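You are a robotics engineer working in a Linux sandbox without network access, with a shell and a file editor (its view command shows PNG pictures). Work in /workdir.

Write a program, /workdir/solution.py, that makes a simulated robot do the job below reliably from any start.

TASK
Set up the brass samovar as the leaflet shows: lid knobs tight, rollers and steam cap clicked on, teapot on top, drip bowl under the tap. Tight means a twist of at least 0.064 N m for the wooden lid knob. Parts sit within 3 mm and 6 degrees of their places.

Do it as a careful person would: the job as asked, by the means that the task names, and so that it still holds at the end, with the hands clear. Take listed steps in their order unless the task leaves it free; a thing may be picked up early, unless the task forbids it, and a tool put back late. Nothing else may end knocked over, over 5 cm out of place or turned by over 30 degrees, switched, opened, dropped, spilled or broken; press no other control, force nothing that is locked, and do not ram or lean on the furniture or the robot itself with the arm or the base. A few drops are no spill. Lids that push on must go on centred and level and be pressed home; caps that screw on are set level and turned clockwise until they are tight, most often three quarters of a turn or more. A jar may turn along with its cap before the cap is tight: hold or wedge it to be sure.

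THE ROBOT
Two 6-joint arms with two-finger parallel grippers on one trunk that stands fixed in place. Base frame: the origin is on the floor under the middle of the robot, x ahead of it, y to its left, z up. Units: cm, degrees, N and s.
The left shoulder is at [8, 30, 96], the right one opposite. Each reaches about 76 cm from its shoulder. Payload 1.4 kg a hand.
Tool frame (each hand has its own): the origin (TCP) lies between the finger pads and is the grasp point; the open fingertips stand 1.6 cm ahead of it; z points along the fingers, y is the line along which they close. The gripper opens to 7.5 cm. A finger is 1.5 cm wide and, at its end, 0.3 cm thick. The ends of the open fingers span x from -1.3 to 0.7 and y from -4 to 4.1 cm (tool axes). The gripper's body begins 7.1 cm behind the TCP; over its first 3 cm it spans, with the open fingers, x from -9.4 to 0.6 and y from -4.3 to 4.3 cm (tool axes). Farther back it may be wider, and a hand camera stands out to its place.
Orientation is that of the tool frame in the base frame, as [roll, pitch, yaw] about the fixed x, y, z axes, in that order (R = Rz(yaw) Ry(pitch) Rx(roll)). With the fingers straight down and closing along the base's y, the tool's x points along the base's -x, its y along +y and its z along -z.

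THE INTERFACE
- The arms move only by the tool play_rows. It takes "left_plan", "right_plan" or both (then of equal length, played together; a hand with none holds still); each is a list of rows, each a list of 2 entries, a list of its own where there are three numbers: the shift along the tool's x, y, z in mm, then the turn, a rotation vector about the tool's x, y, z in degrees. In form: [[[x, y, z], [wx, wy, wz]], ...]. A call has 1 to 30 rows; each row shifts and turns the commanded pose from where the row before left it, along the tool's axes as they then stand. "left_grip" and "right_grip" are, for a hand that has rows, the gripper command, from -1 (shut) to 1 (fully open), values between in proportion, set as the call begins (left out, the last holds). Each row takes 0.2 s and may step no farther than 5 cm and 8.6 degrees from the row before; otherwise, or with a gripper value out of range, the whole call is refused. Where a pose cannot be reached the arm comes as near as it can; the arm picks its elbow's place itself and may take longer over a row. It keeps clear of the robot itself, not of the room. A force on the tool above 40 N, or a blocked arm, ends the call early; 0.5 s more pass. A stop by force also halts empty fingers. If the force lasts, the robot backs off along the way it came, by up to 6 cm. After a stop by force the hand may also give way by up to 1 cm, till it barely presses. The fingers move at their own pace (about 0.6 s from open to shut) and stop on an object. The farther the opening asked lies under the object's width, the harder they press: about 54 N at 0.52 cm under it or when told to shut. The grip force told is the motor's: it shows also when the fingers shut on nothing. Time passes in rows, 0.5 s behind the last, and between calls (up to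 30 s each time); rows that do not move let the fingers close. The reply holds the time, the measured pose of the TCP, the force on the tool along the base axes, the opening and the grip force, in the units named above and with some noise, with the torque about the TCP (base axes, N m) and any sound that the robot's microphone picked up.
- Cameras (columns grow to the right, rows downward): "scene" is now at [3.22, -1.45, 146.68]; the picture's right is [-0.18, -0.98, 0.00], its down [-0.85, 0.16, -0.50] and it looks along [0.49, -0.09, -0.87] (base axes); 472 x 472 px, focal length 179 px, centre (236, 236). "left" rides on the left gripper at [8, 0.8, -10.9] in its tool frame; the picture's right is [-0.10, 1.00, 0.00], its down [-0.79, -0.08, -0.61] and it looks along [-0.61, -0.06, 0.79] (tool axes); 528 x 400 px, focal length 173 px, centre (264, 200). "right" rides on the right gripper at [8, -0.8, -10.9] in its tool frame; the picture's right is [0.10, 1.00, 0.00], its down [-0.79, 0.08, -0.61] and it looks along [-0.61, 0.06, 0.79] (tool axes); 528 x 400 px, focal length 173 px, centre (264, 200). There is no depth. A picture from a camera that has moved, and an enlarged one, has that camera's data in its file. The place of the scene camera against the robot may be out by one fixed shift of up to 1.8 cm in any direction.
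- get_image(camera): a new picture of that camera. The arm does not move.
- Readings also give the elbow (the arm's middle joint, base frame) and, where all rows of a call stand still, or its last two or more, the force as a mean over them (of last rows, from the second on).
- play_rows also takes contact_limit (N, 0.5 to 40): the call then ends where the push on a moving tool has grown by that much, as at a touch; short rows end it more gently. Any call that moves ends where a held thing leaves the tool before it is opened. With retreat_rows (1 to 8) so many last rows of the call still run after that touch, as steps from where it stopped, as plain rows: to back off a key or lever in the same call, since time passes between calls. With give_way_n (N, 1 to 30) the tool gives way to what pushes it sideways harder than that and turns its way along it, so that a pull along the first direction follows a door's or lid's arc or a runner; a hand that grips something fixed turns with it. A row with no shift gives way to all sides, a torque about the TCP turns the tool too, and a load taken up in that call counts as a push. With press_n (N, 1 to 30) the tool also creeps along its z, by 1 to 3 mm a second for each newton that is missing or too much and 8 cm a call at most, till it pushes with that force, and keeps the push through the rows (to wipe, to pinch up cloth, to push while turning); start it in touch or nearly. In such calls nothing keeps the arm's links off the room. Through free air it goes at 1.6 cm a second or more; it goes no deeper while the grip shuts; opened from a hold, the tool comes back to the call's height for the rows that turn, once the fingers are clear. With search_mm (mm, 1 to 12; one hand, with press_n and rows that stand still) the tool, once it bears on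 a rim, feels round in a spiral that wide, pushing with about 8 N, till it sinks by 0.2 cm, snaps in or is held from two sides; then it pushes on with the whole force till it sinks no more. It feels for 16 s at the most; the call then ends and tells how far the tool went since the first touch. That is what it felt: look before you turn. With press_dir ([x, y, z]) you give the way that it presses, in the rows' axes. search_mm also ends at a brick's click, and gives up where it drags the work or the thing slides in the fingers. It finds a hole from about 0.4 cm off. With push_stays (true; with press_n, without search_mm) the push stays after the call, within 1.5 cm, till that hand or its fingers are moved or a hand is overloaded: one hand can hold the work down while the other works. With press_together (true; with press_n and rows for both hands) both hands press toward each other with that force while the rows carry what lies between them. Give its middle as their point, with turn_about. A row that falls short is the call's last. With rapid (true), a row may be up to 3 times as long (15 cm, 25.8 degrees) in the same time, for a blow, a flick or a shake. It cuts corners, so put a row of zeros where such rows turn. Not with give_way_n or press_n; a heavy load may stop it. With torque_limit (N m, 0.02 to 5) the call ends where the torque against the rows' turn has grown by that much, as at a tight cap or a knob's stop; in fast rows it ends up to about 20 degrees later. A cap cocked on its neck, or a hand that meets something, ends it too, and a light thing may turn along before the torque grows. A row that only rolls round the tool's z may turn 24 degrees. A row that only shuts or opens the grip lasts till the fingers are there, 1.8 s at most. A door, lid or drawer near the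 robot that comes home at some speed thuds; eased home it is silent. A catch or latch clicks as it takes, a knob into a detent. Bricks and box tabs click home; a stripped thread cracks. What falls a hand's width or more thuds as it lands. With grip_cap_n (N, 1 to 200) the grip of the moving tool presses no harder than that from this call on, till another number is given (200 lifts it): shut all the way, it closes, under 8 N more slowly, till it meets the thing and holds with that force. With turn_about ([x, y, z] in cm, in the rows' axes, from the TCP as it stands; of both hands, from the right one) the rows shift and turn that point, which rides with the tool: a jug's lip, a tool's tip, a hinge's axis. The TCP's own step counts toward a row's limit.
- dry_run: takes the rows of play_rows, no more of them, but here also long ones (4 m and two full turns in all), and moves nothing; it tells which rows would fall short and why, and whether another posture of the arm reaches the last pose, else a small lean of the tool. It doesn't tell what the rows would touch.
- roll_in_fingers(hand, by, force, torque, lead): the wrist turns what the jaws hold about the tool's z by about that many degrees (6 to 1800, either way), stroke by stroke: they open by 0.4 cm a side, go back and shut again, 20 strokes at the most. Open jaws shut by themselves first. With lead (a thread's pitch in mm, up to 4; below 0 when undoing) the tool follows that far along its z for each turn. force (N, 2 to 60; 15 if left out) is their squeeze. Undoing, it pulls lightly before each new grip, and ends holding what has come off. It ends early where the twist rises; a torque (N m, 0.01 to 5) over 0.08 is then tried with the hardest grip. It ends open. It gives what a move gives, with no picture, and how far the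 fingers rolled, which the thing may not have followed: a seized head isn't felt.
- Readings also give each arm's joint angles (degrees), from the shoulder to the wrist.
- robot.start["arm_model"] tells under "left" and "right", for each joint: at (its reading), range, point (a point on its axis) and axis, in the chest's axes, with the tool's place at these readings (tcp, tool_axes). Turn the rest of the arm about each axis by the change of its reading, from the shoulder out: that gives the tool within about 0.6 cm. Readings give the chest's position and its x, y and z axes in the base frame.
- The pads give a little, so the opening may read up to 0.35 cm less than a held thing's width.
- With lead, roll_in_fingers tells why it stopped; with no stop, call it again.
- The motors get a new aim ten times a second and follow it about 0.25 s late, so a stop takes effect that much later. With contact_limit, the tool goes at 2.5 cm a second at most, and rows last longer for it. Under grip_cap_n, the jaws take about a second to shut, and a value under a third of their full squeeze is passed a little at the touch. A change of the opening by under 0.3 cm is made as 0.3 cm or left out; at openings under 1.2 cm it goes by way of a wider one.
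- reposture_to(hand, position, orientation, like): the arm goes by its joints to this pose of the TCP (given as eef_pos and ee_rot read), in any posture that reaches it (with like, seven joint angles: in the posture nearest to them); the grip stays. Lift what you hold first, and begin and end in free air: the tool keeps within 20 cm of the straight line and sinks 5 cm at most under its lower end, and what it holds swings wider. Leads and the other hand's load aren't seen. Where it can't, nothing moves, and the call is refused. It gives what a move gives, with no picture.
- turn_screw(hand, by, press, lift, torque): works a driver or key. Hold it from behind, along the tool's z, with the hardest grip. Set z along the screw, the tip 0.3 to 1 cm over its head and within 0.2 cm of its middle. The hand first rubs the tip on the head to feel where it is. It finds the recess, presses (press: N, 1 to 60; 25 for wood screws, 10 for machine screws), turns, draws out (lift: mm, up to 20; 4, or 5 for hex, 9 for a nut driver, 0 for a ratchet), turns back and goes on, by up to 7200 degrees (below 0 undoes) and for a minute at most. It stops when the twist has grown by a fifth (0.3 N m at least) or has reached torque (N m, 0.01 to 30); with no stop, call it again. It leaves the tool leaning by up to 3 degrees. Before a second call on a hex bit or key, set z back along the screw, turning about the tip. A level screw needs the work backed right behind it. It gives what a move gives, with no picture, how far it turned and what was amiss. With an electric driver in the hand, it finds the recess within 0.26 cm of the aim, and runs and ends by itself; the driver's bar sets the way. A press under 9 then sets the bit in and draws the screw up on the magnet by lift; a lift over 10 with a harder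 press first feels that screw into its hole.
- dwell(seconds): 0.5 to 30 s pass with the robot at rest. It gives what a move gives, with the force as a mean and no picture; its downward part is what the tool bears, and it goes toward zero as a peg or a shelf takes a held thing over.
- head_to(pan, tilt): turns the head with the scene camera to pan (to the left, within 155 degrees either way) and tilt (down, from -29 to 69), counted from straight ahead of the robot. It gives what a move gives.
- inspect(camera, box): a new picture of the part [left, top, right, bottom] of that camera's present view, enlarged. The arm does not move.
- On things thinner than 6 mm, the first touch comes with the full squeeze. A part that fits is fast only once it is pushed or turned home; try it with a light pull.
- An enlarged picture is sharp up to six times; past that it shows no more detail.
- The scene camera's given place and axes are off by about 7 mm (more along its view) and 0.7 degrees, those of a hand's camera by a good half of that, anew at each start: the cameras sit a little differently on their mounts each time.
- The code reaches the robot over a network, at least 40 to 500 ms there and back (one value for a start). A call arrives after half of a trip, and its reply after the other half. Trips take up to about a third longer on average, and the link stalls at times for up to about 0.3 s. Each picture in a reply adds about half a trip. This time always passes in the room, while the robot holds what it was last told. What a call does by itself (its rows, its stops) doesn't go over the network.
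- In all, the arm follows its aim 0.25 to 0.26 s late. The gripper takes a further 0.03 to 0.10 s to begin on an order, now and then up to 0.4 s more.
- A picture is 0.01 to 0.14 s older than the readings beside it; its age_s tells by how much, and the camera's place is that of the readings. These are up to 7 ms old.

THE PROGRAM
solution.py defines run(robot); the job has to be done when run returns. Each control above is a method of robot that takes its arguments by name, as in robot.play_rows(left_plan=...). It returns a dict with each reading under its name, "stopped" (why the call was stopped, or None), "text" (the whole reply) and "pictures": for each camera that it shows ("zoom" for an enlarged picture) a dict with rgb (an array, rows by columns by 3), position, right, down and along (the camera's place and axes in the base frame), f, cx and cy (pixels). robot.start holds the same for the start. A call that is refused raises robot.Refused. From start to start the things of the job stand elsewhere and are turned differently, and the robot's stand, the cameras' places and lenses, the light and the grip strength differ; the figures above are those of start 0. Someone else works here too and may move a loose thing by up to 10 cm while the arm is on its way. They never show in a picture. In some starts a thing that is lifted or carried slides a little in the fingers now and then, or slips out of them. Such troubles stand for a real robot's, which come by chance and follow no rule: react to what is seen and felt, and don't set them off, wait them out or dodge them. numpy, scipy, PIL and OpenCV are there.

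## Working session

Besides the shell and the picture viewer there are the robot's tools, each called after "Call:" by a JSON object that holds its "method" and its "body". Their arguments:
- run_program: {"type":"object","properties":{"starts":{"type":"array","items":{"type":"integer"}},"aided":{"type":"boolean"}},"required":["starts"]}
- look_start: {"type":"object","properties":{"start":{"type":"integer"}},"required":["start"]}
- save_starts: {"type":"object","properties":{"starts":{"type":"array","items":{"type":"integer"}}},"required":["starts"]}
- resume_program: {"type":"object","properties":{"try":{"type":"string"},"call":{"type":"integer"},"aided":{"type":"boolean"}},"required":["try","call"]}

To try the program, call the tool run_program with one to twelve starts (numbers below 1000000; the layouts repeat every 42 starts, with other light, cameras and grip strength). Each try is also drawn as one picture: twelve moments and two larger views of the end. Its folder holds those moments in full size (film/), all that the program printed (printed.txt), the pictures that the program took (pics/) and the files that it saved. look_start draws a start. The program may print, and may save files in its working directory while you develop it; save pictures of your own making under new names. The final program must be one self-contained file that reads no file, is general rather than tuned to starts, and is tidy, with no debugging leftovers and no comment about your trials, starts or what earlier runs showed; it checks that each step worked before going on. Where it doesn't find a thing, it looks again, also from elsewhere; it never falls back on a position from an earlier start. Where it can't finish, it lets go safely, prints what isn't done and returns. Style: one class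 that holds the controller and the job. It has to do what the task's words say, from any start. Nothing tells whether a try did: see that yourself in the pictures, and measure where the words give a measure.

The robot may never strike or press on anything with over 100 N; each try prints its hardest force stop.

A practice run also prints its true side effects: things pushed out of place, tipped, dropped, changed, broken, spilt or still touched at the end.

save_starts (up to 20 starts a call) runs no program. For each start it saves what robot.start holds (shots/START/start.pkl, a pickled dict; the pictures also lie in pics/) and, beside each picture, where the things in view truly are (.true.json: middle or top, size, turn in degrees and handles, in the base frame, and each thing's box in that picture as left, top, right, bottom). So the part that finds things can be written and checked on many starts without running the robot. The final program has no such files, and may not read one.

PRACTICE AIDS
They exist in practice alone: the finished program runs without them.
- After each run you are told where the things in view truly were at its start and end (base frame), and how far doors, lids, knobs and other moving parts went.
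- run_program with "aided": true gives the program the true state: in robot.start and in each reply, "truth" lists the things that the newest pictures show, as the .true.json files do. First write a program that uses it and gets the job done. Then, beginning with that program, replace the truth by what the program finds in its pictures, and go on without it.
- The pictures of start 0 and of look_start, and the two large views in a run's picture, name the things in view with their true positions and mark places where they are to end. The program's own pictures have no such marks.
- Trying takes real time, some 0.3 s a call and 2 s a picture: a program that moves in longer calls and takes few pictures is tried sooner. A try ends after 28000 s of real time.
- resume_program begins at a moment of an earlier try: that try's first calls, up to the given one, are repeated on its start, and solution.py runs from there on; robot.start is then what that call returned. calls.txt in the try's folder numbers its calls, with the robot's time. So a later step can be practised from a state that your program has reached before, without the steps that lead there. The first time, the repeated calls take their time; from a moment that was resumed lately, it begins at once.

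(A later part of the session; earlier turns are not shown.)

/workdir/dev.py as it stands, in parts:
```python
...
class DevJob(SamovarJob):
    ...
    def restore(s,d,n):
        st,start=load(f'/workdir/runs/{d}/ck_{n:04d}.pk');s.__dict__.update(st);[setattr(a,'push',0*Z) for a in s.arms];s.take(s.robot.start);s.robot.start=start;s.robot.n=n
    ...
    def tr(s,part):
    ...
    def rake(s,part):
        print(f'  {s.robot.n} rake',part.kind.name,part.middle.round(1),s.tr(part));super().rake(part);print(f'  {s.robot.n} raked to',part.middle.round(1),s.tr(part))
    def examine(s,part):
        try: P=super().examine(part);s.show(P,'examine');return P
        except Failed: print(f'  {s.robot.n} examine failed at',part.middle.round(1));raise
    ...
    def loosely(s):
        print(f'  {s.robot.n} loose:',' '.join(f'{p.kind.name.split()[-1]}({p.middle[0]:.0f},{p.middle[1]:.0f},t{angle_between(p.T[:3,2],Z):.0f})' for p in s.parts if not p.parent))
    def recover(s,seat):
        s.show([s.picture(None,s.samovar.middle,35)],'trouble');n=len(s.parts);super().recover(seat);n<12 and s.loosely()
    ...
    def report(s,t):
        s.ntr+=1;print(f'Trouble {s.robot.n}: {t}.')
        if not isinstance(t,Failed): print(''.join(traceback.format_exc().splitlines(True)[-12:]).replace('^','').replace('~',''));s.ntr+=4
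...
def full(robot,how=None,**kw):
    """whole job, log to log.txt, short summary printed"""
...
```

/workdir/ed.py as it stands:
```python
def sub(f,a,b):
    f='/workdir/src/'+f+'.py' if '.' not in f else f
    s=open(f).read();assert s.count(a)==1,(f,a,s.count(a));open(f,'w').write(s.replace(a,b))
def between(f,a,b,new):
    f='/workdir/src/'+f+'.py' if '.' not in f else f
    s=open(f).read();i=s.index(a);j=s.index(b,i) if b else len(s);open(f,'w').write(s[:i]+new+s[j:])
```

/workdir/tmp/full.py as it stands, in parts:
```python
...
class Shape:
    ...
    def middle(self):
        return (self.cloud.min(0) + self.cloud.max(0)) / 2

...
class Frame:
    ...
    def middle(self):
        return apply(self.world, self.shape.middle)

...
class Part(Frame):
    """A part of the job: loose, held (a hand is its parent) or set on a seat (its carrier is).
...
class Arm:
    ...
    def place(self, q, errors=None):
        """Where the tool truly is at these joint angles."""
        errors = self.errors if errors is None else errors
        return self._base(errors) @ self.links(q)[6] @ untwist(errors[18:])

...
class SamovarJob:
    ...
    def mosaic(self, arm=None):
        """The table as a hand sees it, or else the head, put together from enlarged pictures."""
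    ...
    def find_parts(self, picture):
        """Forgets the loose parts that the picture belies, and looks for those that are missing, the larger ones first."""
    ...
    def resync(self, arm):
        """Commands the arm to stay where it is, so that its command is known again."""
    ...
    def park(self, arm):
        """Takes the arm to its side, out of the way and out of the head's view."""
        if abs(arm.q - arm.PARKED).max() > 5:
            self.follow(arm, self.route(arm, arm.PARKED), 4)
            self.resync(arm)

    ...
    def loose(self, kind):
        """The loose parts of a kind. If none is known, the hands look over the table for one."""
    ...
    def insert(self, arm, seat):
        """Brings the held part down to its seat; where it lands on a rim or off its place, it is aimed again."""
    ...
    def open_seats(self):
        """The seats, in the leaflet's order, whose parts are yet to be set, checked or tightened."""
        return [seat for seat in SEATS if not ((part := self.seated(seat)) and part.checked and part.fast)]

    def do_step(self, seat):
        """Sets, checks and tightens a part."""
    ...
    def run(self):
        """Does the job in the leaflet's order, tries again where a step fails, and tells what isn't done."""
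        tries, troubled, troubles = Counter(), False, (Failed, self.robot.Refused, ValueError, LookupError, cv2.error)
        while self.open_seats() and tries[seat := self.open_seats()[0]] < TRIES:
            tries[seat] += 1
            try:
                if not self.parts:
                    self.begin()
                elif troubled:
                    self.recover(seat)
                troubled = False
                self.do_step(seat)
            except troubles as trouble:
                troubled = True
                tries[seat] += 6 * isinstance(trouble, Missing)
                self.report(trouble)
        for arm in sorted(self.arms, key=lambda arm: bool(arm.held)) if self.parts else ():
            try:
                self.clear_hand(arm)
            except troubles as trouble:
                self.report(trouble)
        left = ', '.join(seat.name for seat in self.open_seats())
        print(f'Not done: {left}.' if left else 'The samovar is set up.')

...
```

Call:
{"method": "resume_program", "body": {"try": "042_start9", "call": 147, "aided": true}}

```text
start 9: the program ran to its end; ended at 445 s after 112 calls; force stops 0; side effects: none; picture: runs/043_start9/film.png
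truly, at the start (base frame, cm): brass charcoal samovar middle [42.5, -14.2, 84.3], turned -89.0 degrees; brass ring lid middle [40.0, 8.3, 76.2], turned 20.0 degrees; brass tap key middle [47.9, 30.7, 77.0], turned 168.0 degrees; flue cap middle [44.3, -33.9, 76.2], turned 180.0 degrees; brass crown middle [33.5, -38.9, 78.0], turned 180.0 degrees; little blue teapot middle [32.6, -57.4, 78.0], turned 142.0 degrees; little teapot lid middle [52.2, -36.8, 75.4], turned -68.0 degrees; brass drip bowl middle [44.3, -41.7, 76.5], turned 180.0 degrees; wooden lid knob middle [24.3, 15.3, 75.2], turned 93.0 degrees; wooden handle roller middle [33.7, 19.7, 75.8], turned 90.0 degrees; wooden lid knob middle [24.4, 1.9, 75.2], turned 99.0 degrees; wooden handle roller middle [43.5, 19.7, 75.8], turned 90.0 degrees; small steam cap middle [40.3, -28.7, 75.7], turned 180.0 degrees; dark green enamel board middle [38.5, -40.5, 74.5], turned 180.0 degrees; striped cutting board middle [38.5, 14.5, 75.3], turned 0.0 degrees
truly, at the end (base frame, cm): brass charcoal samovar middle [42.5, -14.2, 84.3], turned -89.0 degrees; brass ring lid middle [40.0, 8.3, 76.2], turned 20.0 degrees; brass tap key middle [47.9, 30.7, 77.0], turned 168.0 degrees; flue cap middle [44.3, -33.9, 76.2], turned 180.0 degrees; brass crown middle [33.5, -38.9, 78.0], turned 180.0 degrees; little blue teapot middle [32.6, -57.4, 78.0], turned 142.0 degrees; little teapot lid middle [52.2, -36.8, 75.4], turned -68.0 degrees; brass drip bowl middle [44.3, -41.7, 76.5], turned 180.0 degrees; wooden handle roller middle [46.1, -23.5, 89.0], turned -88.0 degrees; wooden lid knob middle [24.4, 1.9, 75.2], turned 99.0 degrees; wooden handle roller middle [45.7, -4.7, 89.0], turned 91.0 degrees; small steam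 cap middle [40.3, -28.7, 75.7], turned 180.0 degrees; dark green enamel board middle [38.5, -40.5, 74.5], turned 180.0 degrees
truly, parts that move: noodle machine crank turns from 0 (shut) to 360 (open) degrees: 0 at the start, 0 to 0 on the way, 0 at the end
calls 201 t 445 real 251 troubles 0 | The samovar is set up.
```

```bash
cd /workdir; cut -c1-220 runs/043_start9/log.txt
```

```text
  101 loose: lid(41,6,t1) teapot(33,-59,t11) crown(34,-41,t0) bowl(45,-44,t0) lid(53,-39,t0) cap(45,-36,t1) key(49,29,t1) knob(25,14,t1) knob(25,0,t1) cap(41,-31,t1) roller(40,-8,t95)
  106 pick handle roller left tilt 19 grip 1.7 1.15 at [40. -8. 75.] t 91
  133 put down planned [31.8 -5.8 74.7] t 90
  141 pick handle roller right tilt 9 grip 1.7 1.15 at [32. -6. 75.] t 89
  160 watch [0.67, 0.58] [-0.37  0.13  2.73] d 0.42 tilt 0.5 4 err [-0.  -0.1  0. ]
  160 present right roller right tilt 10 in hand [-0.07 -0.02 -0.26]
  178 bed True [-0.03 -0.06 -0.06] tilt 0.4
  183 HEARD snap [np.float64(0.0), np.float64(12.0)]
  191 sits handle roller True [0.8, 0.66, 0.78] [ 0.04  0.02 -0.01] tilt 0.4 turn 0.0 true [ 0.04 -9.36 15.  ] y-88 t45 err [ 0. -0. -0.]
CK 192 right roller t=425 cpu=20
The samovar is set up.
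```

```bash
cd /workdir; cat > solution.py <<'E'
import sys;sys.path.insert(0,'/workdir')
from dev import *
Part.stalls=0;Part.moved_aside=False
def how(J):
    J.restore('042_start9',89)
    for a in J.arms:J.resync(a)
    for a in J.arms:J.park(a)
    J.find_parts(J.mosaic());J.loosely()
    for kind in (ROLLER,KNOB,STEAM_CAP,TEAPOT_LID):
        p=min(J.loose(kind),key=lambda p:norm(p.middle-J.samovar.middle))
        try:
            J.examine(p);p.examined=False;J.rake(p);J.examine(p);print('   now at',p.middle.round(1),J.tr(p))
        except Failed as e:
            J.report(e);J.recover(SEATS[1])
    J.run()
def run(robot):
    full(robot,how,limit=6,only=[1])
E
```

```text
(no output)
```

Call:
{"method": "resume_program", "body": {"try": "042_start9", "call": 147, "aided": true}}

```text
start 9: the program ran to its end; ended at 586 s after 166 calls; force stops 0; side effects: none; picture: runs/044_start9/film.png
truly, at the start (base frame, cm): brass charcoal samovar middle [42.5, -14.2, 84.3], turned -89.0 degrees; brass ring lid middle [40.0, 8.3, 76.2], turned 20.0 degrees; brass tap key middle [47.9, 30.7, 77.0], turned 168.0 degrees; flue cap middle [44.3, -33.9, 76.2], turned 180.0 degrees; brass crown middle [33.5, -38.9, 78.0], turned 180.0 degrees; little blue teapot middle [32.6, -57.4, 78.0], turned 142.0 degrees; little teapot lid middle [52.2, -36.8, 75.4], turned -68.0 degrees; brass drip bowl middle [44.3, -41.7, 76.5], turned 180.0 degrees; wooden lid knob middle [24.3, 15.3, 75.2], turned 93.0 degrees; wooden handle roller middle [33.7, 19.7, 75.8], turned 90.0 degrees; wooden lid knob middle [24.4, 1.9, 75.2], turned 99.0 degrees; wooden handle roller middle [43.5, 19.7, 75.8], turned 90.0 degrees; small steam cap middle [40.3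, -28.7, 75.7], turned 180.0 degrees; dark green enamel board middle [38.5, -40.5, 74.5], turned 180.0 degrees; striped cutting board middle [38.5, 14.5, 75.3], turned 0.0 degrees
truly, at the end (base frame, cm): brass charcoal samovar middle [42.5, -14.2, 84.3], turned -89.0 degrees; brass ring lid middle [40.0, 8.3, 76.2], turned 20.0 degrees; brass tap key middle [47.9, 30.7, 77.0], turned 168.0 degrees; flue cap middle [44.3, -33.9, 76.2], turned -180.0 degrees; brass crown middle [33.5, -38.9, 78.0], turned -180.0 degrees; little blue teapot middle [32.6, -57.4, 78.0], turned 142.0 degrees; little teapot lid middle [51.9, -31.5, 75.4], turned -47.0 degrees; brass drip bowl middle [44.3, -41.7, 76.5], turned -180.0 degrees; wooden handle roller middle [46.1, -23.5, 89.0], turned -88.0 degrees; wooden handle roller middle [45.7, -4.7, 89.0], turned 91.0 degrees; small steam cap middle [38.2, -29.8, 75.7], turned -171.0 degrees; dark green enamel board middle [38.5, -40.5, 74.5], turned -180.0 degrees
truly, parts that move: noodle machine crank turns from 0 (shut) to 360 (open) degrees: 0 at the start, 0 to 0 on the way, 0 at the end
calls 255 t 586 real 361 troubles 0 | The samovar is set up.
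```

```bash
cd /workdir; cut -c1-220 runs/044_start9/log.txt
```

```text
  101 loose: lid(41,6,t1) teapot(33,-59,t11) crown(34,-41,t0) bowl(45,-44,t0) lid(53,-39,t0) cap(45,-36,t1) key(49,29,t1) knob(25,14,t1) knob(25,0,t1) cap(41,-31,t1) roller(40,-8,t95)
  106 rake handle roller [40.2 -7.9 74.9] true [-6.26  8.25  0.8 ] y-64 t0 err [ 0.1 -0.1  0.1]
  118 raked to [36.2 -8.7 74.8] true [-10.     5.52   0.8 ] y15 t0 err [-0.1  1.9  0. ]
   now at [ 36.4 -10.6  74.8] true [-10.     5.52   0.8 ] y15 t0 err [ 0.1  0.  -0. ]
  134 rake lid knob [25.   0.1 75.3] true [-21.22  16.41   1.2 ] y99 t0 err [0.  0.  0.1]
  141 sight 0.66 moved [-0.13 -0.22  0.07] 0 err [-0.1 -0.2  0.2]
  145 raked to [24.2 -4.  75.4] true [-21.9   11.62   1.2 ] y102 t0 err [-0.1  0.6  0.2]
   now at [24.4 -4.6 75. ] true [-21.9   11.62   1.2 ] y102 t0 err [ 0.1  0.  -0.2]
  154 rake steam cap [ 40.7 -30.5  75.8] true [ -5.85 -14.46   1.7 ] y180 t0 err [-0.1 -0.   0.1]
  161 raked to [ 36.7 -30.6  75.7] true [ -7.97 -15.52   1.7 ] y-171 t0 err [-1.9  1.   0. ]
   now at [ 38.7 -31.8  75.6] true [ -7.97 -15.52   1.7 ] y-171 t0 err [-0.  -0.2 -0.1]
  169 rake teapot lid [ 52.6 -38.7  75.5] true [  5.9  -22.77   1.4 ] y-68 t0 err [-0.  -0.1  0.1]
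  179 raked to [ 53.8 -34.9  75.5] true [  5.7  -17.46   1.4 ] y-47 t0 err [ 1.4 -1.6  0.1]
   now at [ 52.3 -33.4  75.5] true [  5.7  -17.46   1.4 ] y-47 t0 err [-0.1 -0.1  0.1]
  183 pick handle roller right tilt 9 grip 1.7 1.15 at [ 36. -11.  75.] t 93
  208 watch [0.69, 0.55] [-0.44  0.08  2.96] d 0.46 tilt 1.1 2 err [-0.1 -0.1  0.1]
  208 present right roller right tilt 9 in hand [ 0.01 -0.02 -0.17]
  227 bed True [-0.08 -0.03 -0.05] tilt 0.4
  237 HEARD snap [np.float64(0.0), np.float64(22.0)]
  245 sits handle roller True [0.87, 0.67, 0.77] [ 0.07  0.01 -0.04] tilt 0.5 turn 0.0 true [ 0.04 -9.36 15.  ] y-88 t1 err [ 0. -0. -0.]
CK 246 right roller t=567 cpu=53
The samovar is set up.
```

```bash
cd /workdir; python3 - <<'E'
from ed import *
sub('k_job','''                self.do_step(seat)
''','''                self.do_step(seat)
                if seat not in self.open_seats():
                    print(f'The {seat.name} is in place.')
''')
E
python3 -c "import dv"; (OMP_NUM_THREADS=1 timeout 500 python3 dry.py 3 11 9 15 2>&1 | cut -c1-420); python3 -m pyflakes tmp/full.py 2>&1 | head; awk 'length>130' tmp/full.py | wc -l; awk '{if(length>m)m=length}END{print m}' tmp/full.py; grep -n -i "start [0-9]\|trial\|debug\|truth\|open(\|pickle\|import " tmp/full.py
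```

```text
3 [42.  0.] |0 L0.0t10>e80 |1 L3.6t10v R0.6t20>e89 |2 L1.0t23>e104 |3 L0.2t20>e60 |4 L0.1t23>e81 stl80 th |5 L0.2t23>e61 str80 th |6 R0.8t15>e73 |7[r4 0s] R0.1t23>e63 |8 R0.9t30>e79 |9 R1.2t50>e58 |10 L0.6t38[r5 1s][r3 3s]>e70 |11 R1.0t15[r3 2s]>e87 :: The left roller is in place.
The right roller is in place.
T 75s
11 [63. -3.] |0 L0.7t30>e57 |1 L4.2t20v R1.1t30>e55 |2 L8.2t6v L5.2t24>e102 |3 L4.3t55>e52 |4 L2.8t53>e55 stl80 th |5 L4.6t33v R0.3t34>e65 str65 th |6 R1.5t45>e59 |7 R1.6t52>e54 |8 R2.2t60>e72 |9 R1.8t60>e54 |10 R5.8t60>e40 |11 R0.6t22>e64 :: The left roller is in place.
The right roller is in place.
T 106s
9 [ 46. -14.] |0 L0.2t20>e71 |1 R1.3t21>e88 |2 L1.0t38>e64 |3 R0.3t20>e82 |4 R0.3t30>e77 str80 th |5 R0.3t23>e83 str80 th |6 R0.4t7[r4 0s]>e90 |7 R0.1t23>e75 |8 R0.9t23>e82 |9 R0.2t35>e74 |10 R0.3t30>e64 |11 R0.1t23[r5 1s]>e128 :: The left roller is in place.
The right roller is in place.
T 60s
15 [62. -4.] |0 L0.8t35>e67 |1 L3.8t15v R0.6t30>e56 |2 L0.9t38>e54 |3 L3.5t55[r4 0s]>e63 |4 L2.9t53>e66 stl80 th |5 L4.7t30v R1.4t45>e60 str80 th |6 R1.3t38>e55 |7 R3.2t52>e61 |8 R1.6t52>e64 |9 R4.3t0v R1.3t60>e62 |10 R5.0t60>e65 |11 R1.4t30>e61 :: The left roller is in place.
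The right roller is in place.
T 65s
python3.13: No module named pyflakes
1
131
7:import itertools
8:from collections import Counter
9:from functools import cached_property
11:import cv2
12:import numpy as np
13:from scipy.spatial import ConvexHull, cKDTree
14:from scipy.spatial.transform import Rotation
```

```bash
cd /workdir; python3 -c "import dv"; cp tmp/full.py solution.py; wc solution.py; awk 'length>125{print FILENAME": "FNR": "length}' src/*.py; grep -n "open(\|import \|pickle" solution.py | head -30
```

```text
  2332  15286 123671 solution.py
src/d_fit.py: 82: 126
src/e_arm.py: 147: 126
src/i_plan.py: 19: 128
src/i_plan.py: 59: 129
src/i_plan.py: 68: 128
src/i_plan.py: 148: 131
src/i_plan.py: 183: 127
src/i_plan.py: 201: 126
src/i_plan.py: 209: 129
src/j_look.py: 94: 127
src/j_look.py: 104: 126
src/j_look.py: 173: 129
src/k_job.py: 32: 126
src/k_job.py: 98: 128
7:import itertools
8:from collections import Counter
9:from functools import cached_property
11:import cv2
12:import numpy as np
13:from scipy.spatial import ConvexHull, cKDTree
14:from scipy.spatial.transform import Rotation
```

Call:
{"method": "run_program", "body": {"starts": [20,21,22,23,24,25,26,27,28,29]}}

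```text
start 20: the program ran to its end; ended at 2271 s after 1225 calls; force stops 0; side effects: none; picture: runs/045_start20/film.png
truly, at the start (base frame, cm): brass charcoal samovar middle [47.4, -13.9, 84.3], turned -91.0 degrees; brass ring lid middle [46.1, 8.4, 76.2], turned 21.0 degrees; brass tap key middle [38.0, 34.8, 77.0], turned 124.0 degrees; flue cap middle [49.3, -33.9, 76.2], turned 180.0 degrees; brass crown middle [38.5, -38.9, 78.0], turned 180.0 degrees; little blue teapot middle [45.1, -58.0, 78.0], turned -136.0 degrees; little teapot lid middle [38.3, -29.7, 76.4], turned 180.0 degrees; brass drip bowl middle [49.3, -41.7, 76.5], turned 180.0 degrees; wooden lid knob middle [55.5, 27.7, 75.2], turned -100.0 degrees; wooden handle roller middle [39.6, 19.7, 75.8], turned 91.0 degrees; wooden lid knob middle [32.4, 31.9, 75.2], turned 72.0 degrees; wooden handle roller middle [48.2, 20.5, 75.8], turned 92.0 degrees; small steam cap middle [45.3, -28.7, 75.7], turned 180.0 degrees; dark green enamel board middle [43.5, -40.5, 74.5], turned 180.0 degrees; striped cutting board middle [44.5, 14.6, 75.3], turned 1.0 degrees
truly, at the end (base frame, cm): brass charcoal samovar middle [47.4, -14.2, 84.3], turned -90.0 degrees; brass ring lid middle [50.9, -14.1, 91.8], turned -90.0 degrees; brass tap key middle [41.1, -14.2, 84.6], turned 92.0 degrees; flue cap middle [50.8, -14.2, 95.2], turned -178.0 degrees; brass crown middle [50.8, -14.1, 94.7], turned 132.0 degrees; little blue teapot middle [50.7, -14.1, 100.5], turned -87.0 degrees; little teapot lid middle [50.8, -14.0, 104.5], turned 98.0 degrees; brass drip bowl middle [37.9, -14.2, 75.5], turned 53.0 degrees; wooden lid knob middle [50.8, -18.7, 92.9], turned -85.0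 degrees; wooden handle roller middle [50.8, -4.7, 89.0], turned 90.0 degrees; wooden lid knob middle [50.9, -9.5, 92.9], turned 68.0 degrees; wooden handle roller middle [50.9, -23.5, 89.0], turned 90.0 degrees; small steam cap middle [46.3, -14.1, 92.5], turned 19.0 degrees; dark green enamel board middle [43.5, -40.5, 74.5], turned 180.0 degrees
truly, parts that move: noodle machine crank turns from 0 (shut) to 360 (open) degrees: 0 at the start, 0 to 0 on the way, 0 at the end
The left roller is in place.
The right roller is in place.
The tap key is in place.
The ring lid is in place.
The left knob is in place.
The ring lid is in place.
The ring lid is in place.
The ring lid is in place.
The right knob is in place.
The ring lid is in place.
The steam cap is in place.
The tap key is in place.
The ring lid is in place.
The flue cap is in place.
The crown is in place.
The ring lid is in place.
The teapot is in place.
The teapot lid is in place.
The teapot is in place.
The drip bowl is in place.
The tap key is in place.
The ring lid is in place.
The teapot is in place.
The teapot lid is in place.
The samovar is set up.

start 21: the program ran to its end; ended at 1473 s after 922 calls; force stops 1, the hardest at 40 N; side effects: none; picture: runs/045_start21/film.png
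truly, at the start (base frame, cm): brass charcoal samovar middle [35.9, -3.0, 84.3], turned -95.0 degrees; brass ring lid middle [35.0, 18.3, 76.2], turned 20.0 degrees; brass tap key middle [33.8, 41.5, 77.0], turned -54.0 degrees; flue cap middle [41.0, -20.8, 76.2], turned 140.0 degrees; brass crown middle [28.5, -28.9, 78.0], turned 180.0 degrees; little blue teapot middle [25.6, -44.4, 78.5], turned 94.0 degrees; little teapot lid middle [20.3, -25.9, 75.4], turned -97.0 degrees; brass drip bowl middle [38.3, -32.4, 76.5], turned -178.0 degrees; wooden lid knob middle [46.8, 42.2, 75.2], turned -89.0 degrees; wooden handle roller middle [28.7, 29.7, 75.8], turned 90.0 degrees; wooden lid knob middle [18.7, 37.4, 75.2], turned 169.0 degrees; wooden handle roller middle [38.5, 29.7, 75.8], turned 90.0 degrees; small steam cap middle [35.3, -18.7, 75.7], turned 180.0 degrees; striped cutting board middle [33.5, 24.5, 75.3], turned 0.0 degrees; dark green enamel board middle [33.5, -30.5, 74.5], turned 180.0 degrees; samovar leaflet middle [65.2, 28.2, 87.3], turned -105.0 degrees
truly, at the end (base frame, cm): brass charcoal samovar middle [36.0, -2.9, 84.3], turned -96.0 degrees; brass ring lid middle [39.4, -3.2, 91.8], turned -95.0 degrees; brass tap key middle [29.7, -2.3, 84.6], turned -95.0 degrees; flue cap middle [41.0, -20.8, 76.2], turned 140.0 degrees; brass crown middle [28.5, -28.9, 78.0], turned 180.0 degrees; little blue teapot middle [25.6, -44.4, 78.5], turned 94.0 degrees; little teapot lid middle [20.3, -25.9, 75.4], turned -97.0 degrees; brass drip bowl middle [38.3, -32.4, 76.5], turned -178.0 degrees; wooden lid knob middle [39.9, 1.3, 92.9], turned -141.0 degrees; wooden handle roller middle [38.5, -12.6, 89.0], turned 85.0 degrees; wooden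 handle roller middle [40.3, 6.1, 89.0], turned 85.0 degrees; dark green enamel board middle [33.5, -30.5, 74.5], turned 180.0 degrees
truly, parts that move: noodle machine crank turns from 0 (shut) to 360 (open) degrees: 0 at the start, 0 to 0 on the way, 0 at the end
The left roller is in place.
Trouble: the handle roller lies badly in the fingers.
The right roller is in place.
The tap key is in place.
Trouble: stopped in row 8 (left hand): the held thing left the tool; the commanded pose is now the measured one.
The ring lid is in place.
Trouble: stopped in row 16 (right hand): the force on the tool passed its limit at 40 N (the readings are from after the stop); the commanded pose is now the measured one.
The ring lid is in place.
The left knob is in place.
The ring lid is in place.
Trouble: no lid knob is in sight.
Trouble: no lid knob is in sight.
Trouble: no finger reaches the lid knob.
Trouble: no finger reaches the lid knob.
Trouble: no finger reaches the lid knob.
Trouble: the lid knob is not where it seemed.
Trouble: no lid knob is in sight.
Not done: right knob, steam cap, flue cap, crown, teapot, teapot lid, drip bowl.

start 22: the program ran to its end; ended at 2157 s after 1235 calls; force stops 0; side effects: none; picture: runs/045_start22/film.png
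truly, at the start (base frame, cm): brass charcoal samovar middle [53.6, -2.5, 84.3], turned -91.0 degrees; brass ring lid middle [50.0, 18.3, 76.2], turned 20.0 degrees; brass tap key middle [55.8, 33.8, 78.0], turned -65.0 degrees; flue cap middle [54.4, -24.5, 76.2], turned 179.0 degrees; brass crown middle [43.6, -29.4, 78.0], turned 179.0 degrees; little blue teapot middle [51.0, -46.8, 78.1], turned -54.0 degrees; little teapot lid middle [35.7, -11.7, 75.4], turned 92.0 degrees; brass drip bowl middle [54.3, -32.3, 76.5], turned 179.0 degrees; wooden lid knob middle [48.7, 45.6, 75.2], turned -34.0 degrees; wooden handle roller middle [43.7, 29.7, 75.8], turned 90.0 degrees; wooden lid knob middle [53.0, 44.9, 75.2], turned 91.0 degrees; wooden handle roller middle [53.5, 29.7, 75.8], turned 90.0 degrees; small steam cap middle [47.7, -18.0, 75.7], turned -32.0 degrees; striped cutting board middle [48.5, 24.5, 75.3], turned 0.0 degrees; dark green enamel board middle [48.5, -31.0, 74.5], turned 179.0 degrees
truly, at the end (base frame, cm): brass charcoal samovar middle [53.4, -2.9, 84.3], turned -96.0 degrees; brass ring lid middle [56.7, -3.2, 91.8], turned -95.0 degrees; brass tap key middle [47.0, -2.2, 84.6], turned -96.0 degrees; brass crown middle [56.8, -3.2, 94.7], turned -158.0 degrees; little blue teapot middle [56.9, -3.2, 100.5], turned -96.0 degrees; little teapot lid middle [56.9, -3.2, 104.5], turned 169.0 degrees; brass drip bowl middle [43.9, -1.9, 75.5], turned 52.0 degrees; wooden lid knob middle [56.3, -7.8, 92.9], turned -165.0 degrees; wooden handle roller middle [57.7, 6.2, 89.0], turned 84.0 degrees; wooden lid knob middle [57.1, 1.3, 92.9], turned 84.0 degrees; wooden handle roller middle [55.8, -12.5, 89.0], turned 85.0 degrees; small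 steam cap middle [52.1, -2.8, 92.5], turned -60.0 degrees
truly, parts that move: noodle machine crank turns from 0 (shut) to 360 (open) degrees: 0 at the start, 0 to 0 on the way, 0 at the end
The left roller is in place.
The right roller is in place.
The tap key is in place.
The ring lid is in place.
The ring lid is in place.
Trouble: stopped in row 5 (left hand): the held thing left the tool; the commanded pose is now the measured one.
The ring lid is in place.
The left knob is in place.
The ring lid is in place.
The right knob is in place.
The ring lid is in place.
The steam cap is in place.
The tap key is in place.
The ring lid is in place.
The flue cap is in place.
The crown is in place.
The ring lid is in place.
The teapot is in place.
The teapot lid is in place.
The teapot is in place.
The drip bowl is in place.
The tap key is in place.
The ring lid is in place.
The teapot is in place.
The teapot lid is in place.
The samovar is set up.

start 23: the program ran to its end; ended at 2471 s after 1179 calls; force stops 0; side effects: none; picture: runs/045_start23/film.png
truly, at the start (base frame, cm): brass charcoal samovar middle [44.9, 2.2, 84.3], turned -92.0 degrees; brass ring lid middle [45.0, 23.3, 76.2], turned 20.0 degrees; brass tap key middle [42.1, 46.4, 77.0], turned -24.0 degrees; flue cap middle [49.3, -18.9, 76.2], turned 180.0 degrees; brass crown middle [38.2, -26.2, 78.0], turned -43.0 degrees; little blue teapot middle [38.3, -42.6, 78.0], turned -51.0 degrees; little teapot lid middle [57.1, -14.9, 75.4], turned -96.0 degrees; brass drip bowl middle [49.3, -26.7, 76.5], turned 180.0 degrees; wooden lid knob middle [29.5, 41.1, 75.2], turned -12.0 degrees; wooden handle roller middle [38.7, 34.7, 75.8], turned 90.0 degrees; wooden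 lid knob middle [49.8, 45.7, 75.2], turned -108.0 degrees; wooden handle roller middle [48.5, 34.7, 75.8], turned 90.0 degrees; small steam cap middle [46.6, -14.1, 75.7], turned 69.0 degrees; dark green enamel board middle [43.5, -25.5, 74.5], turned 180.0 degrees; striped cutting board middle [43.5, 29.5, 75.3], turned 0.0 degrees
truly, at the end (base frame, cm): brass charcoal samovar middle [44.8, 2.2, 84.3], turned -92.0 degrees; brass ring lid middle [48.2, 2.0, 91.8], turned -93.0 degrees; brass tap key middle [38.4, 2.4, 84.6], turned -92.0 degrees; brass crown middle [48.3, 2.0, 94.7], turned -54.0 degrees; little blue teapot middle [48.3, 1.9, 100.5], turned -92.0 degrees; little teapot lid middle [48.3, 2.0, 104.5], turned -66.0 degrees; brass drip bowl middle [35.4, 2.5, 75.5], turned 58.0 degrees; wooden lid knob middle [48.5, 6.6, 92.9], turned -31.0 degrees; wooden handle roller middle [48.6, 11.4, 89.0], turned 88.0 degrees; wooden lid knob middle [47.9, -2.6, 92.9], turned -127.0 degrees; wooden handle roller middle [47.8, -7.4, 89.0], turned 87.0 degrees; small steam cap middle [43.6, 2.3, 92.5], turned -26.0 degrees
truly, parts that move: noodle machine crank turns from 0 (shut) to 360 (open) degrees: 0 at the start, 0 to 0 on the way, 0 at the end
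The left roller is in place.
The right roller is in place.
The tap key is in place.
The ring lid is in place.
The left knob is in place.
The ring lid is in place.
The right knob is in place.
The ring lid is in place.
The steam cap is in place.
The tap key is in place.
The ring lid is in place.
The flue cap is in place.
The crown is in place.
The ring lid is in place.
The teapot is in place.
The teapot lid is in place.
The teapot is in place.
Trouble: the drip bowl does not sit right.
The tap key is in place.
The ring lid is in place.
The teapot is in place.
The teapot lid is in place.
The drip bowl is in place.
The tap key is in place.
The ring lid is in place.
The teapot is in place.
The teapot lid is in place.
The samovar is set up.

start 24: the program ran to its end; ended at 2496 s after 1262 calls; force stops 1, the hardest at 40 N; side effects: none; picture: runs/045_start24/film.png
truly, at the start (base frame, cm): brass charcoal samovar middle [54.0, -17.8, 84.3], turned -88.0 degrees; brass ring lid middle [50.0, 3.3, 76.2], turned 20.0 degrees; brass tap key middle [34.3, 5.1, 77.0], turned -156.0 degrees; flue cap middle [55.2, -36.9, 76.2], turned 169.0 degrees; brass crown middle [43.3, -44.2, 78.0], turned 175.0 degrees; little blue teapot middle [53.1, -62.9, 78.1], turned 92.0 degrees; little teapot lid middle [37.7, -18.5, 75.4], turned 37.0 degrees; brass drip bowl middle [53.8, -48.0, 76.5], turned 175.0 degrees; wooden lid knob middle [61.9, 19.4, 75.0], turned -149.0 degrees; wooden handle roller middle [43.7, 14.7, 75.8], turned 90.0 degrees; wooden lid knob middle [41.9, 24.6, 75.2], turned 76.0 degrees; wooden handle roller middle [53.5, 14.7, 75.8], turned 90.0 degrees; small steam cap middle [49.3, -33.0, 75.7], turned -35.0 degrees;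 striped cutting board middle [48.5, 9.5, 75.3], turned 0.0 degrees; dark green enamel board middle [48.1, -46.3, 74.5], turned 175.0 degrees
truly, at the end (base frame, cm): brass charcoal samovar middle [54.3, -17.7, 84.3], turned -89.0 degrees; brass ring lid middle [57.7, -17.7, 91.8], turned -90.0 degrees; brass tap key middle [47.9, -17.8, 84.6], turned 91.0 degrees; brass crown middle [57.6, -17.7, 94.7], turned -127.0 degrees; little blue teapot middle [57.7, -17.7, 100.5], turned -89.0 degrees; little teapot lid middle [57.7, -17.7, 104.5], turned -6.0 degrees; brass drip bowl middle [44.9, -17.8, 75.5], turned 69.0 degrees; wooden lid knob middle [57.7, -22.3, 92.9], turned 126.0 degrees; wooden handle roller middle [57.8, -27.0, 89.0], turned 91.0 degrees; wooden lid knob middle [57.6, -13.1, 92.9], turned -27.0 degrees; wooden handle roller middle [57.6, -8.2, 89.0], turned 91.0 degrees
truly, parts that move: noodle machine crank turns from 0 (shut) to 360 (open) degrees: 0 at the start, 0 to 0 on the way, 0 at the end
The left roller is in place.
The right roller is in place.
The tap key is in place.
The ring lid is in place.
The ring lid is in place.
The left knob is in place.
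The ring lid is in place.
Trouble: stopped in row 3 (right hand): the force on the tool passed its limit at 40 N (the readings are from after the stop); the commanded pose is now the measured one.
The ring lid is in place.
The right knob is in place.
The ring lid is in place.
The steam cap is in place.
The tap key is in place.
The ring lid is in place.
The flue cap is in place.
The crown is in place.
The ring lid is in place.
Trouble: the teapot does not sit right.
The teapot is in place.
The teapot lid is in place.
The teapot is in place.
The drip bowl is in place.
The tap key is in place.
The ring lid is in place.
The teapot is in place.
The teapot lid is in place.
The drip bowl is in place.
The samovar is set up.

start 25: the program ran to its end; ended at 1846 s after 1127 calls; force stops 0; side effects: none; picture: runs/045_start25/film.png
truly, at the start (base frame, cm): brass charcoal samovar middle [45.2, -2.7, 84.3], turned -91.0 degrees; brass ring lid middle [44.5, 18.0, 76.2], turned 19.0 degrees; brass tap key middle [56.6, 38.3, 77.0], turned 144.0 degrees; flue cap middle [49.3, -23.9, 76.2], turned 180.0 degrees; brass crown middle [38.5, -28.9, 78.0], turned 180.0 degrees; little blue teapot middle [38.6, -48.0, 77.5], turned -156.0 degrees; little teapot lid middle [33.8, -18.0, 76.4], turned 20.0 degrees; brass drip bowl middle [49.3, -31.7, 76.5], turned 180.0 degrees; wooden lid knob middle [53.0, 43.5, 75.2], turned 26.0 degrees; wooden handle roller middle [38.3, 29.5, 75.8], turned 89.0 degrees; wooden lid knob middle [37.9, 39.5, 75.2], turned -122.0 degrees; wooden handle roller middle [48.1, 29.4, 75.8], turned 89.0 degrees; striped cutting board middle [43.1, 24.3, 75.3], turned -1.0 degrees; dark green enamel board middle [43.5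, -30.5, 74.5], turned 180.0 degrees
truly, at the end (base frame, cm): brass charcoal samovar middle [45.8, -2.4, 84.3], turned -96.0 degrees; brass ring lid middle [49.3, -2.7, 91.8], turned -96.0 degrees; brass tap key middle [39.4, -1.7, 84.6], turned 85.0 degrees; brass crown middle [49.3, -2.7, 94.7], turned -109.0 degrees; little blue teapot middle [49.3, -2.8, 100.5], turned -96.0 degrees; little teapot lid middle [49.3, -2.7, 104.5], turned -1.0 degrees; brass drip bowl middle [36.4, -1.4, 75.5], turned 66.0 degrees; wooden lid knob middle [48.8, -7.3, 92.9], turned 89.0 degrees; wooden handle roller middle [48.2, -12.1, 89.0], turned 85.0 degrees; wooden lid knob middle [49.7, 1.9, 92.9], turned 94.0 degrees; wooden handle roller middle [50.2, 6.6, 89.0], turned 84.0 degrees; small steam cap middle [44.7, -2.2, 92.5], turned 23.0 degrees
truly, parts that move: noodle machine crank turns from 0 (shut) to 360 (open) degrees: 0 at the start, 0 to 0 on the way, 0 at the end
The left roller is in place.
Trouble: the handle roller is not where it seemed.
The right roller is in place.
The tap key is in place.
The ring lid is in place.
The left knob is in place.
The ring lid is in place.
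The right knob is in place.
The ring lid is in place.
The steam cap is in place.
The tap key is in place.
The ring lid is in place.
The flue cap is in place.
The crown is in place.
The ring lid is in place.
The teapot is in place.
The teapot lid is in place.
The teapot is in place.
The drip bowl is in place.
The tap key is in place.
The ring lid is in place.
The teapot is in place.
The teapot lid is in place.
The samovar is set up.

start 26: the program ran to its end; ended at 1914 s after 1155 calls; force stops 0; side effects: none; picture: runs/045_start26/film.png
truly, at the start (base frame, cm): brass charcoal samovar middle [43.1, -13.4, 84.3], turned -94.0 degrees; brass ring lid middle [45.0, 8.3, 76.2], turned 20.0 degrees; brass tap key middle [56.0, 29.7, 77.0], turned -44.0 degrees; flue cap middle [49.3, -33.9, 76.2], turned 180.0 degrees; brass crown middle [38.5, -38.9, 78.0], turned 180.0 degrees; little blue teapot middle [36.0, -51.3, 78.5], turned 29.0 degrees; little teapot lid middle [36.0, -30.4, 76.4], turned -165.0 degrees; brass drip bowl middle [49.3, -41.7, 76.5], turned 180.0 degrees; wooden lid knob middle [48.6, 33.3, 75.2], turned 11.0 degrees; wooden handle roller middle [38.7, 19.7, 75.8], turned 90.0 degrees; wooden lid knob middle [45.7, 30.8, 75.0], turned -1.0 degrees; wooden handle roller middle [48.5, 19.7, 75.8], turned 90.0 degrees; small steam cap middle [44.2, -32.9, 75.7], turned -118.0 degrees; striped cutting board middle [43.5, 14.5, 75.3], turned 0.0 degrees; dark green enamel board middle [43.5, -40.5, 74.5], turned 180.0 degrees
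truly, at the end (base frame, cm): brass charcoal samovar middle [43.0, -13.4, 84.3], turned -92.0 degrees; brass ring lid middle [46.4, -13.7, 91.8], turned -94.0 degrees; brass tap key middle [36.6, -13.2, 84.6], turned -93.0 degrees; brass crown middle [46.3, -13.7, 94.7], turned 175.0 degrees; little blue teapot middle [46.4, -13.7, 100.5], turned -92.0 degrees; little teapot lid middle [46.4, -13.5, 104.5], turned 116.0 degrees; brass drip bowl middle [33.5, -13.0, 75.5], turned 76.0 degrees; wooden lid knob middle [46.7, -9.1, 92.9], turned 22.0 degrees; wooden handle roller middle [46.8, -4.2, 89.0], turned 87.0 degrees; wooden lid knob middle [46.0, -18.3, 92.9], turned 180.0 degrees; wooden handle roller middle [46.0, -23.0, 89.0], turned 88.0 degrees; dark green enamel board middle [43.5, -40.5, 74.5], turned 180.0 degrees
truly, parts that move: noodle machine crank turns from 0 (shut) to 360 (open) degrees: 0 at the start, 0 to 0 on the way, 0 at the end
The left roller is in place.
The right roller is in place.
The tap key is in place.
The ring lid is in place.
The ring lid is in place.
The left knob is in place.
The ring lid is in place.
The right knob is in place.
The ring lid is in place.
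The steam cap is in place.
The tap key is in place.
The ring lid is in place.
The flue cap is in place.
The crown is in place.
The ring lid is in place.
The teapot is in place.
The teapot lid is in place.
The teapot is in place.
The drip bowl is in place.
The tap key is in place.
The ring lid is in place.
The teapot is in place.
The teapot lid is in place.
The samovar is set up.

start 27: the program ran to its end; ended at 2030 s after 1080 calls; force stops 0; side effects: none; picture: runs/045_start27/film.png
truly, at the start (base frame, cm): brass charcoal samovar middle [44.3, -3.5, 84.3], turned -84.0 degrees; brass ring lid middle [40.0, 18.3, 76.2], turned 20.0 degrees; brass tap key middle [29.7, 42.4, 77.0], turned 174.0 degrees; flue cap middle [45.4, -20.7, 76.2], turned 180.0 degrees; brass crown middle [32.6, -27.7, 78.0], turned 65.0 degrees; little blue teapot middle [33.4, -44.0, 78.5], turned -105.0 degrees; little teapot lid middle [52.1, -26.9, 75.4], turned 173.0 degrees; brass drip bowl middle [44.3, -31.7, 76.5], turned 180.0 degrees; wooden lid knob middle [45.3, 42.4, 75.2], turned 144.0 degrees; wooden handle roller middle [33.7, 29.7, 75.8], turned 90.0 degrees; wooden lid knob middle [35.9, 39.9, 75.2], turned -99.0 degrees; wooden handle roller middle [43.5, 29.7, 75.8], turned 90.0 degrees; small steam cap middle [40.3, -18.7, 75.7], turned 180.0 degrees; striped cutting board middle [38.5, 24.5, 75.3], turned 0.0 degrees; dark green enamel board middle [38.5, -30.5, 74.5], turned 180.0 degrees; samovar leaflet middle [69.0, 28.4, 87.3], turned -83.0 degrees
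truly, at the end (base frame, cm): brass charcoal samovar middle [43.9, -3.3, 84.3], turned -88.0 degrees; brass ring lid middle [47.4, -3.3, 91.8], turned -86.0 degrees; brass tap key middle [37.5, -3.5, 84.6], turned 91.0 degrees; brass crown middle [47.5, -3.2, 94.7], turned 137.0 degrees; little blue teapot middle [47.6, -3.2, 100.5], turned -89.0 degrees; little teapot lid middle [47.5, -3.2, 104.5], turned -112.0 degrees; brass drip bowl middle [34.4, -3.7, 75.5], turned 39.0 degrees; wooden lid knob middle [47.1, 1.3, 92.9], turned 74.0 degrees; wooden handle roller middle [47.6, -12.6, 89.0], turned -88.0 degrees; wooden lid knob middle [47.8, -7.9, 92.9], turned 108.0 degrees; wooden handle roller middle [47.0, 6.2, 89.0], turned 91.0 degrees; dark green enamel board middle [38.5, -30.5, 74.5], turned 180.0 degrees
truly, parts that move: noodle machine crank turns from 0 (shut) to 360 (open) degrees: 0 at the start, 0 to 0 on the way, 0 at the end
The left roller is in place.
The right roller is in place.
The tap key is in place.
The ring lid is in place.
The left knob is in place.
The ring lid is in place.
The right knob is in place.
The ring lid is in place.
The steam cap is in place.
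The tap key is in place.
The ring lid is in place.
The flue cap is in place.
The crown is in place.
The ring lid is in place.
The teapot is in place.
The teapot lid is in place.
The teapot is in place.
Trouble: stopped in row 10 (right hand): the held thing left the tool; the commanded pose is now the measured one.
The drip bowl is in place.
The tap key is in place.
The ring lid is in place.
The teapot is in place.
The teapot lid is in place.
The samovar is set up.

start 28: the program ran to its end; ended at 1832 s after 1118 calls; force stops 0; side effects: none; picture: runs/045_start28/film.png
truly, at the start (base frame, cm): brass charcoal samovar middle [43.9, -7.1, 84.3], turned -91.0 degrees; brass ring lid middle [45.0, 13.3, 76.2], turned 20.0 degrees; brass tap key middle [51.4, 30.6, 78.0], turned -28.0 degrees; flue cap middle [49.8, -25.4, 76.2], turned -177.0 degrees; brass crown middle [38.5, -33.9, 78.0], turned 180.0 degrees; little blue teapot middle [36.7, -52.3, 78.0], turned -97.0 degrees; little teapot lid middle [31.3, -25.5, 75.6], turned -63.0 degrees; brass drip bowl middle [52.4, -41.2, 76.5], turned -72.0 degrees; wooden lid knob middle [58.2, 27.3, 75.2], turned 69.0 degrees; wooden handle roller middle [38.7, 24.7, 75.8], turned 90.0 degrees; wooden lid knob middle [50.7, 37.5, 75.2], turned -32.0 degrees; wooden handle roller middle [48.5, 24.7, 75.8], turned 90.0 degrees; small steam cap middle [45.3, -23.7, 75.7], turned 180.0 degrees; striped cutting board middle [43.5, 19.5, 75.3], turned 0.0 degrees; dark green enamel board middle [43.5, -35.5, 74.5], turned 180.0 degrees
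truly, at the end (base frame, cm): brass charcoal samovar middle [43.8, -7.1, 84.3], turned -91.0 degrees; brass ring lid middle [47.3, -7.3, 91.8], turned -90.0 degrees; brass tap key middle [37.5, -7.1, 84.6], turned -91.0 degrees; brass crown middle [47.3, -7.3, 94.7], turned 129.0 degrees; little blue teapot middle [47.3, -7.2, 100.5], turned -91.0 degrees; little teapot lid middle [47.4, -7.2, 104.5], turned -122.0 degrees; brass drip bowl middle [34.3, -7.0, 75.5], turned -30.0 degrees; wooden lid knob middle [47.3, -11.9, 92.9], turned 56.0 degrees; wooden handle roller middle [47.4, 2.2, 89.0], turned 89.0 degrees; wooden lid knob middle [47.3, -2.7, 92.9], turned -98.0 degrees; wooden handle roller middle [47.1, -16.6, 89.0], turned -91.0 degrees; small steam cap middle [42.7, -7.3, 92.5], turned -167.0 degrees; dark green enamel board middle [43.5, -35.5, 74.5], turned 180.0 degrees
truly, parts that move: noodle machine crank turns from 0 (shut) to 360 (open) degrees: 0 at the start, 0 to 0 on the way, 0 at the end
The left roller is in place.
The right roller is in place.
The tap key is in place.
The ring lid is in place.
The left knob is in place.
The ring lid is in place.
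The right knob is in place.
The ring lid is in place.
The steam cap is in place.
The tap key is in place.
The ring lid is in place.
The flue cap is in place.
The crown is in place.
The ring lid is in place.
The teapot is in place.
The teapot lid is in place.
The teapot is in place.
The drip bowl is in place.
The tap key is in place.
The ring lid is in place.
The teapot is in place.
The teapot lid is in place.
The samovar is set up.

start 29: the program ran to its end; ended at 2576 s after 1518 calls; force stops 0; side effects: none; picture: runs/045_start29/film.png
truly, at the start (base frame, cm): brass charcoal samovar middle [53.4, -3.4, 84.3], turned -90.0 degrees; brass ring lid middle [49.2, 17.6, 76.2], turned 17.0 degrees; brass tap key middle [47.6, 40.6, 77.0], turned -35.0 degrees; flue cap middle [54.3, -23.9, 76.2], turned -180.0 degrees; brass crown middle [44.6, -30.3, 78.0], turned 154.0 degrees; little blue teapot middle [52.3, -46.3, 78.1], turned -62.0 degrees; little teapot lid middle [38.8, -2.2, 75.4], turned -96.0 degrees; brass drip bowl middle [54.3, -31.7, 76.5], turned -180.0 degrees; wooden lid knob middle [53.8, 40.6, 75.2], turned 49.0 degrees; wooden handle roller middle [43.4, 29.3, 75.8], turned 87.0 degrees; wooden lid knob middle [60.6, 43.3, 75.2], turned 19.0 degrees; wooden handle roller middle [53.2, 28.8, 75.8], turned 87.0 degrees; dark green enamel board middle [48.5, -30.5, 74.5], turned -180.0 degrees; striped cutting board middle [47.9, 23.8, 75.3], turned -3.0 degrees
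truly, at the end (base frame, cm): brass charcoal samovar middle [53.7, -3.0, 84.3], turned -92.0 degrees; brass ring lid middle [57.1, -3.0, 91.8], turned -92.0 degrees; brass tap key middle [47.3, -2.8, 84.6], turned -90.0 degrees; brass crown middle [57.0, -3.0, 94.7], turned 169.0 degrees; little blue teapot middle [57.1, -3.1, 100.5], turned -91.0 degrees; little teapot lid middle [57.2, -3.1, 104.5], turned -33.0 degrees; brass drip bowl middle [44.2, -2.8, 75.5], turned 48.0 degrees; wooden lid knob middle [57.2, 1.6, 92.9], turned 45.0 degrees; wooden handle roller middle [57.4, 6.3, 89.0], turned 88.0 degrees; wooden lid knob middle [56.9, -7.6, 92.9], turned 3.0 degrees; wooden handle roller middle [56.8, -12.5, 89.0], turned 88.0 degrees; small steam cap middle [52.5, -2.8, 92.5], turned 121.0 degrees
truly, parts that move: noodle machine crank turns from 0 (shut) to 360 (open) degrees: 0 at the start, 0 to 0 on the way, 0 at the end
The left roller is in place.
The right roller is in place.
The tap key is in place.
The ring lid is in place.
The left knob is in place.
The ring lid is in place.
The ring lid is in place.
Trouble: stopped in row 3 (right hand): the held thing left the tool; the commanded pose is now the measured one.
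The ring lid is in place.
The left knob is in place.
The right knob is in place.
The ring lid is in place.
The steam cap is in place.
The tap key is in place.
The ring lid is in place.
The flue cap is in place.
The crown is in place.
The ring lid is in place.
The teapot is in place.
The teapot lid is in place.
The teapot is in place.
Trouble: the drip bowl does not sit right.
The tap key is in place.
The ring lid is in place.
Trouble: the teapot does not sit right.
The teapot is in place.
The teapot lid is in place.
The teapot is in place.
The drip bowl is in place.
The tap key is in place.
The ring lid is in place.
The teapot is in place.
The teapot lid is in place.
The samovar is set up.
```

```bash
cd /workdir; ls runs/ | tail -12; ls runs/045_start21; cmp solution.py tmp/full.py && echo same; cp solution.py tmp/solution_run045.py
```

```text
043_start9
044_start9
045_start20
045_start21
045_start22
045_start23
045_start24
045_start25
045_start26
045_start27
045_start28
045_start29
calls.txt
film
film.png
pics
printed.txt
solution.py
same
```

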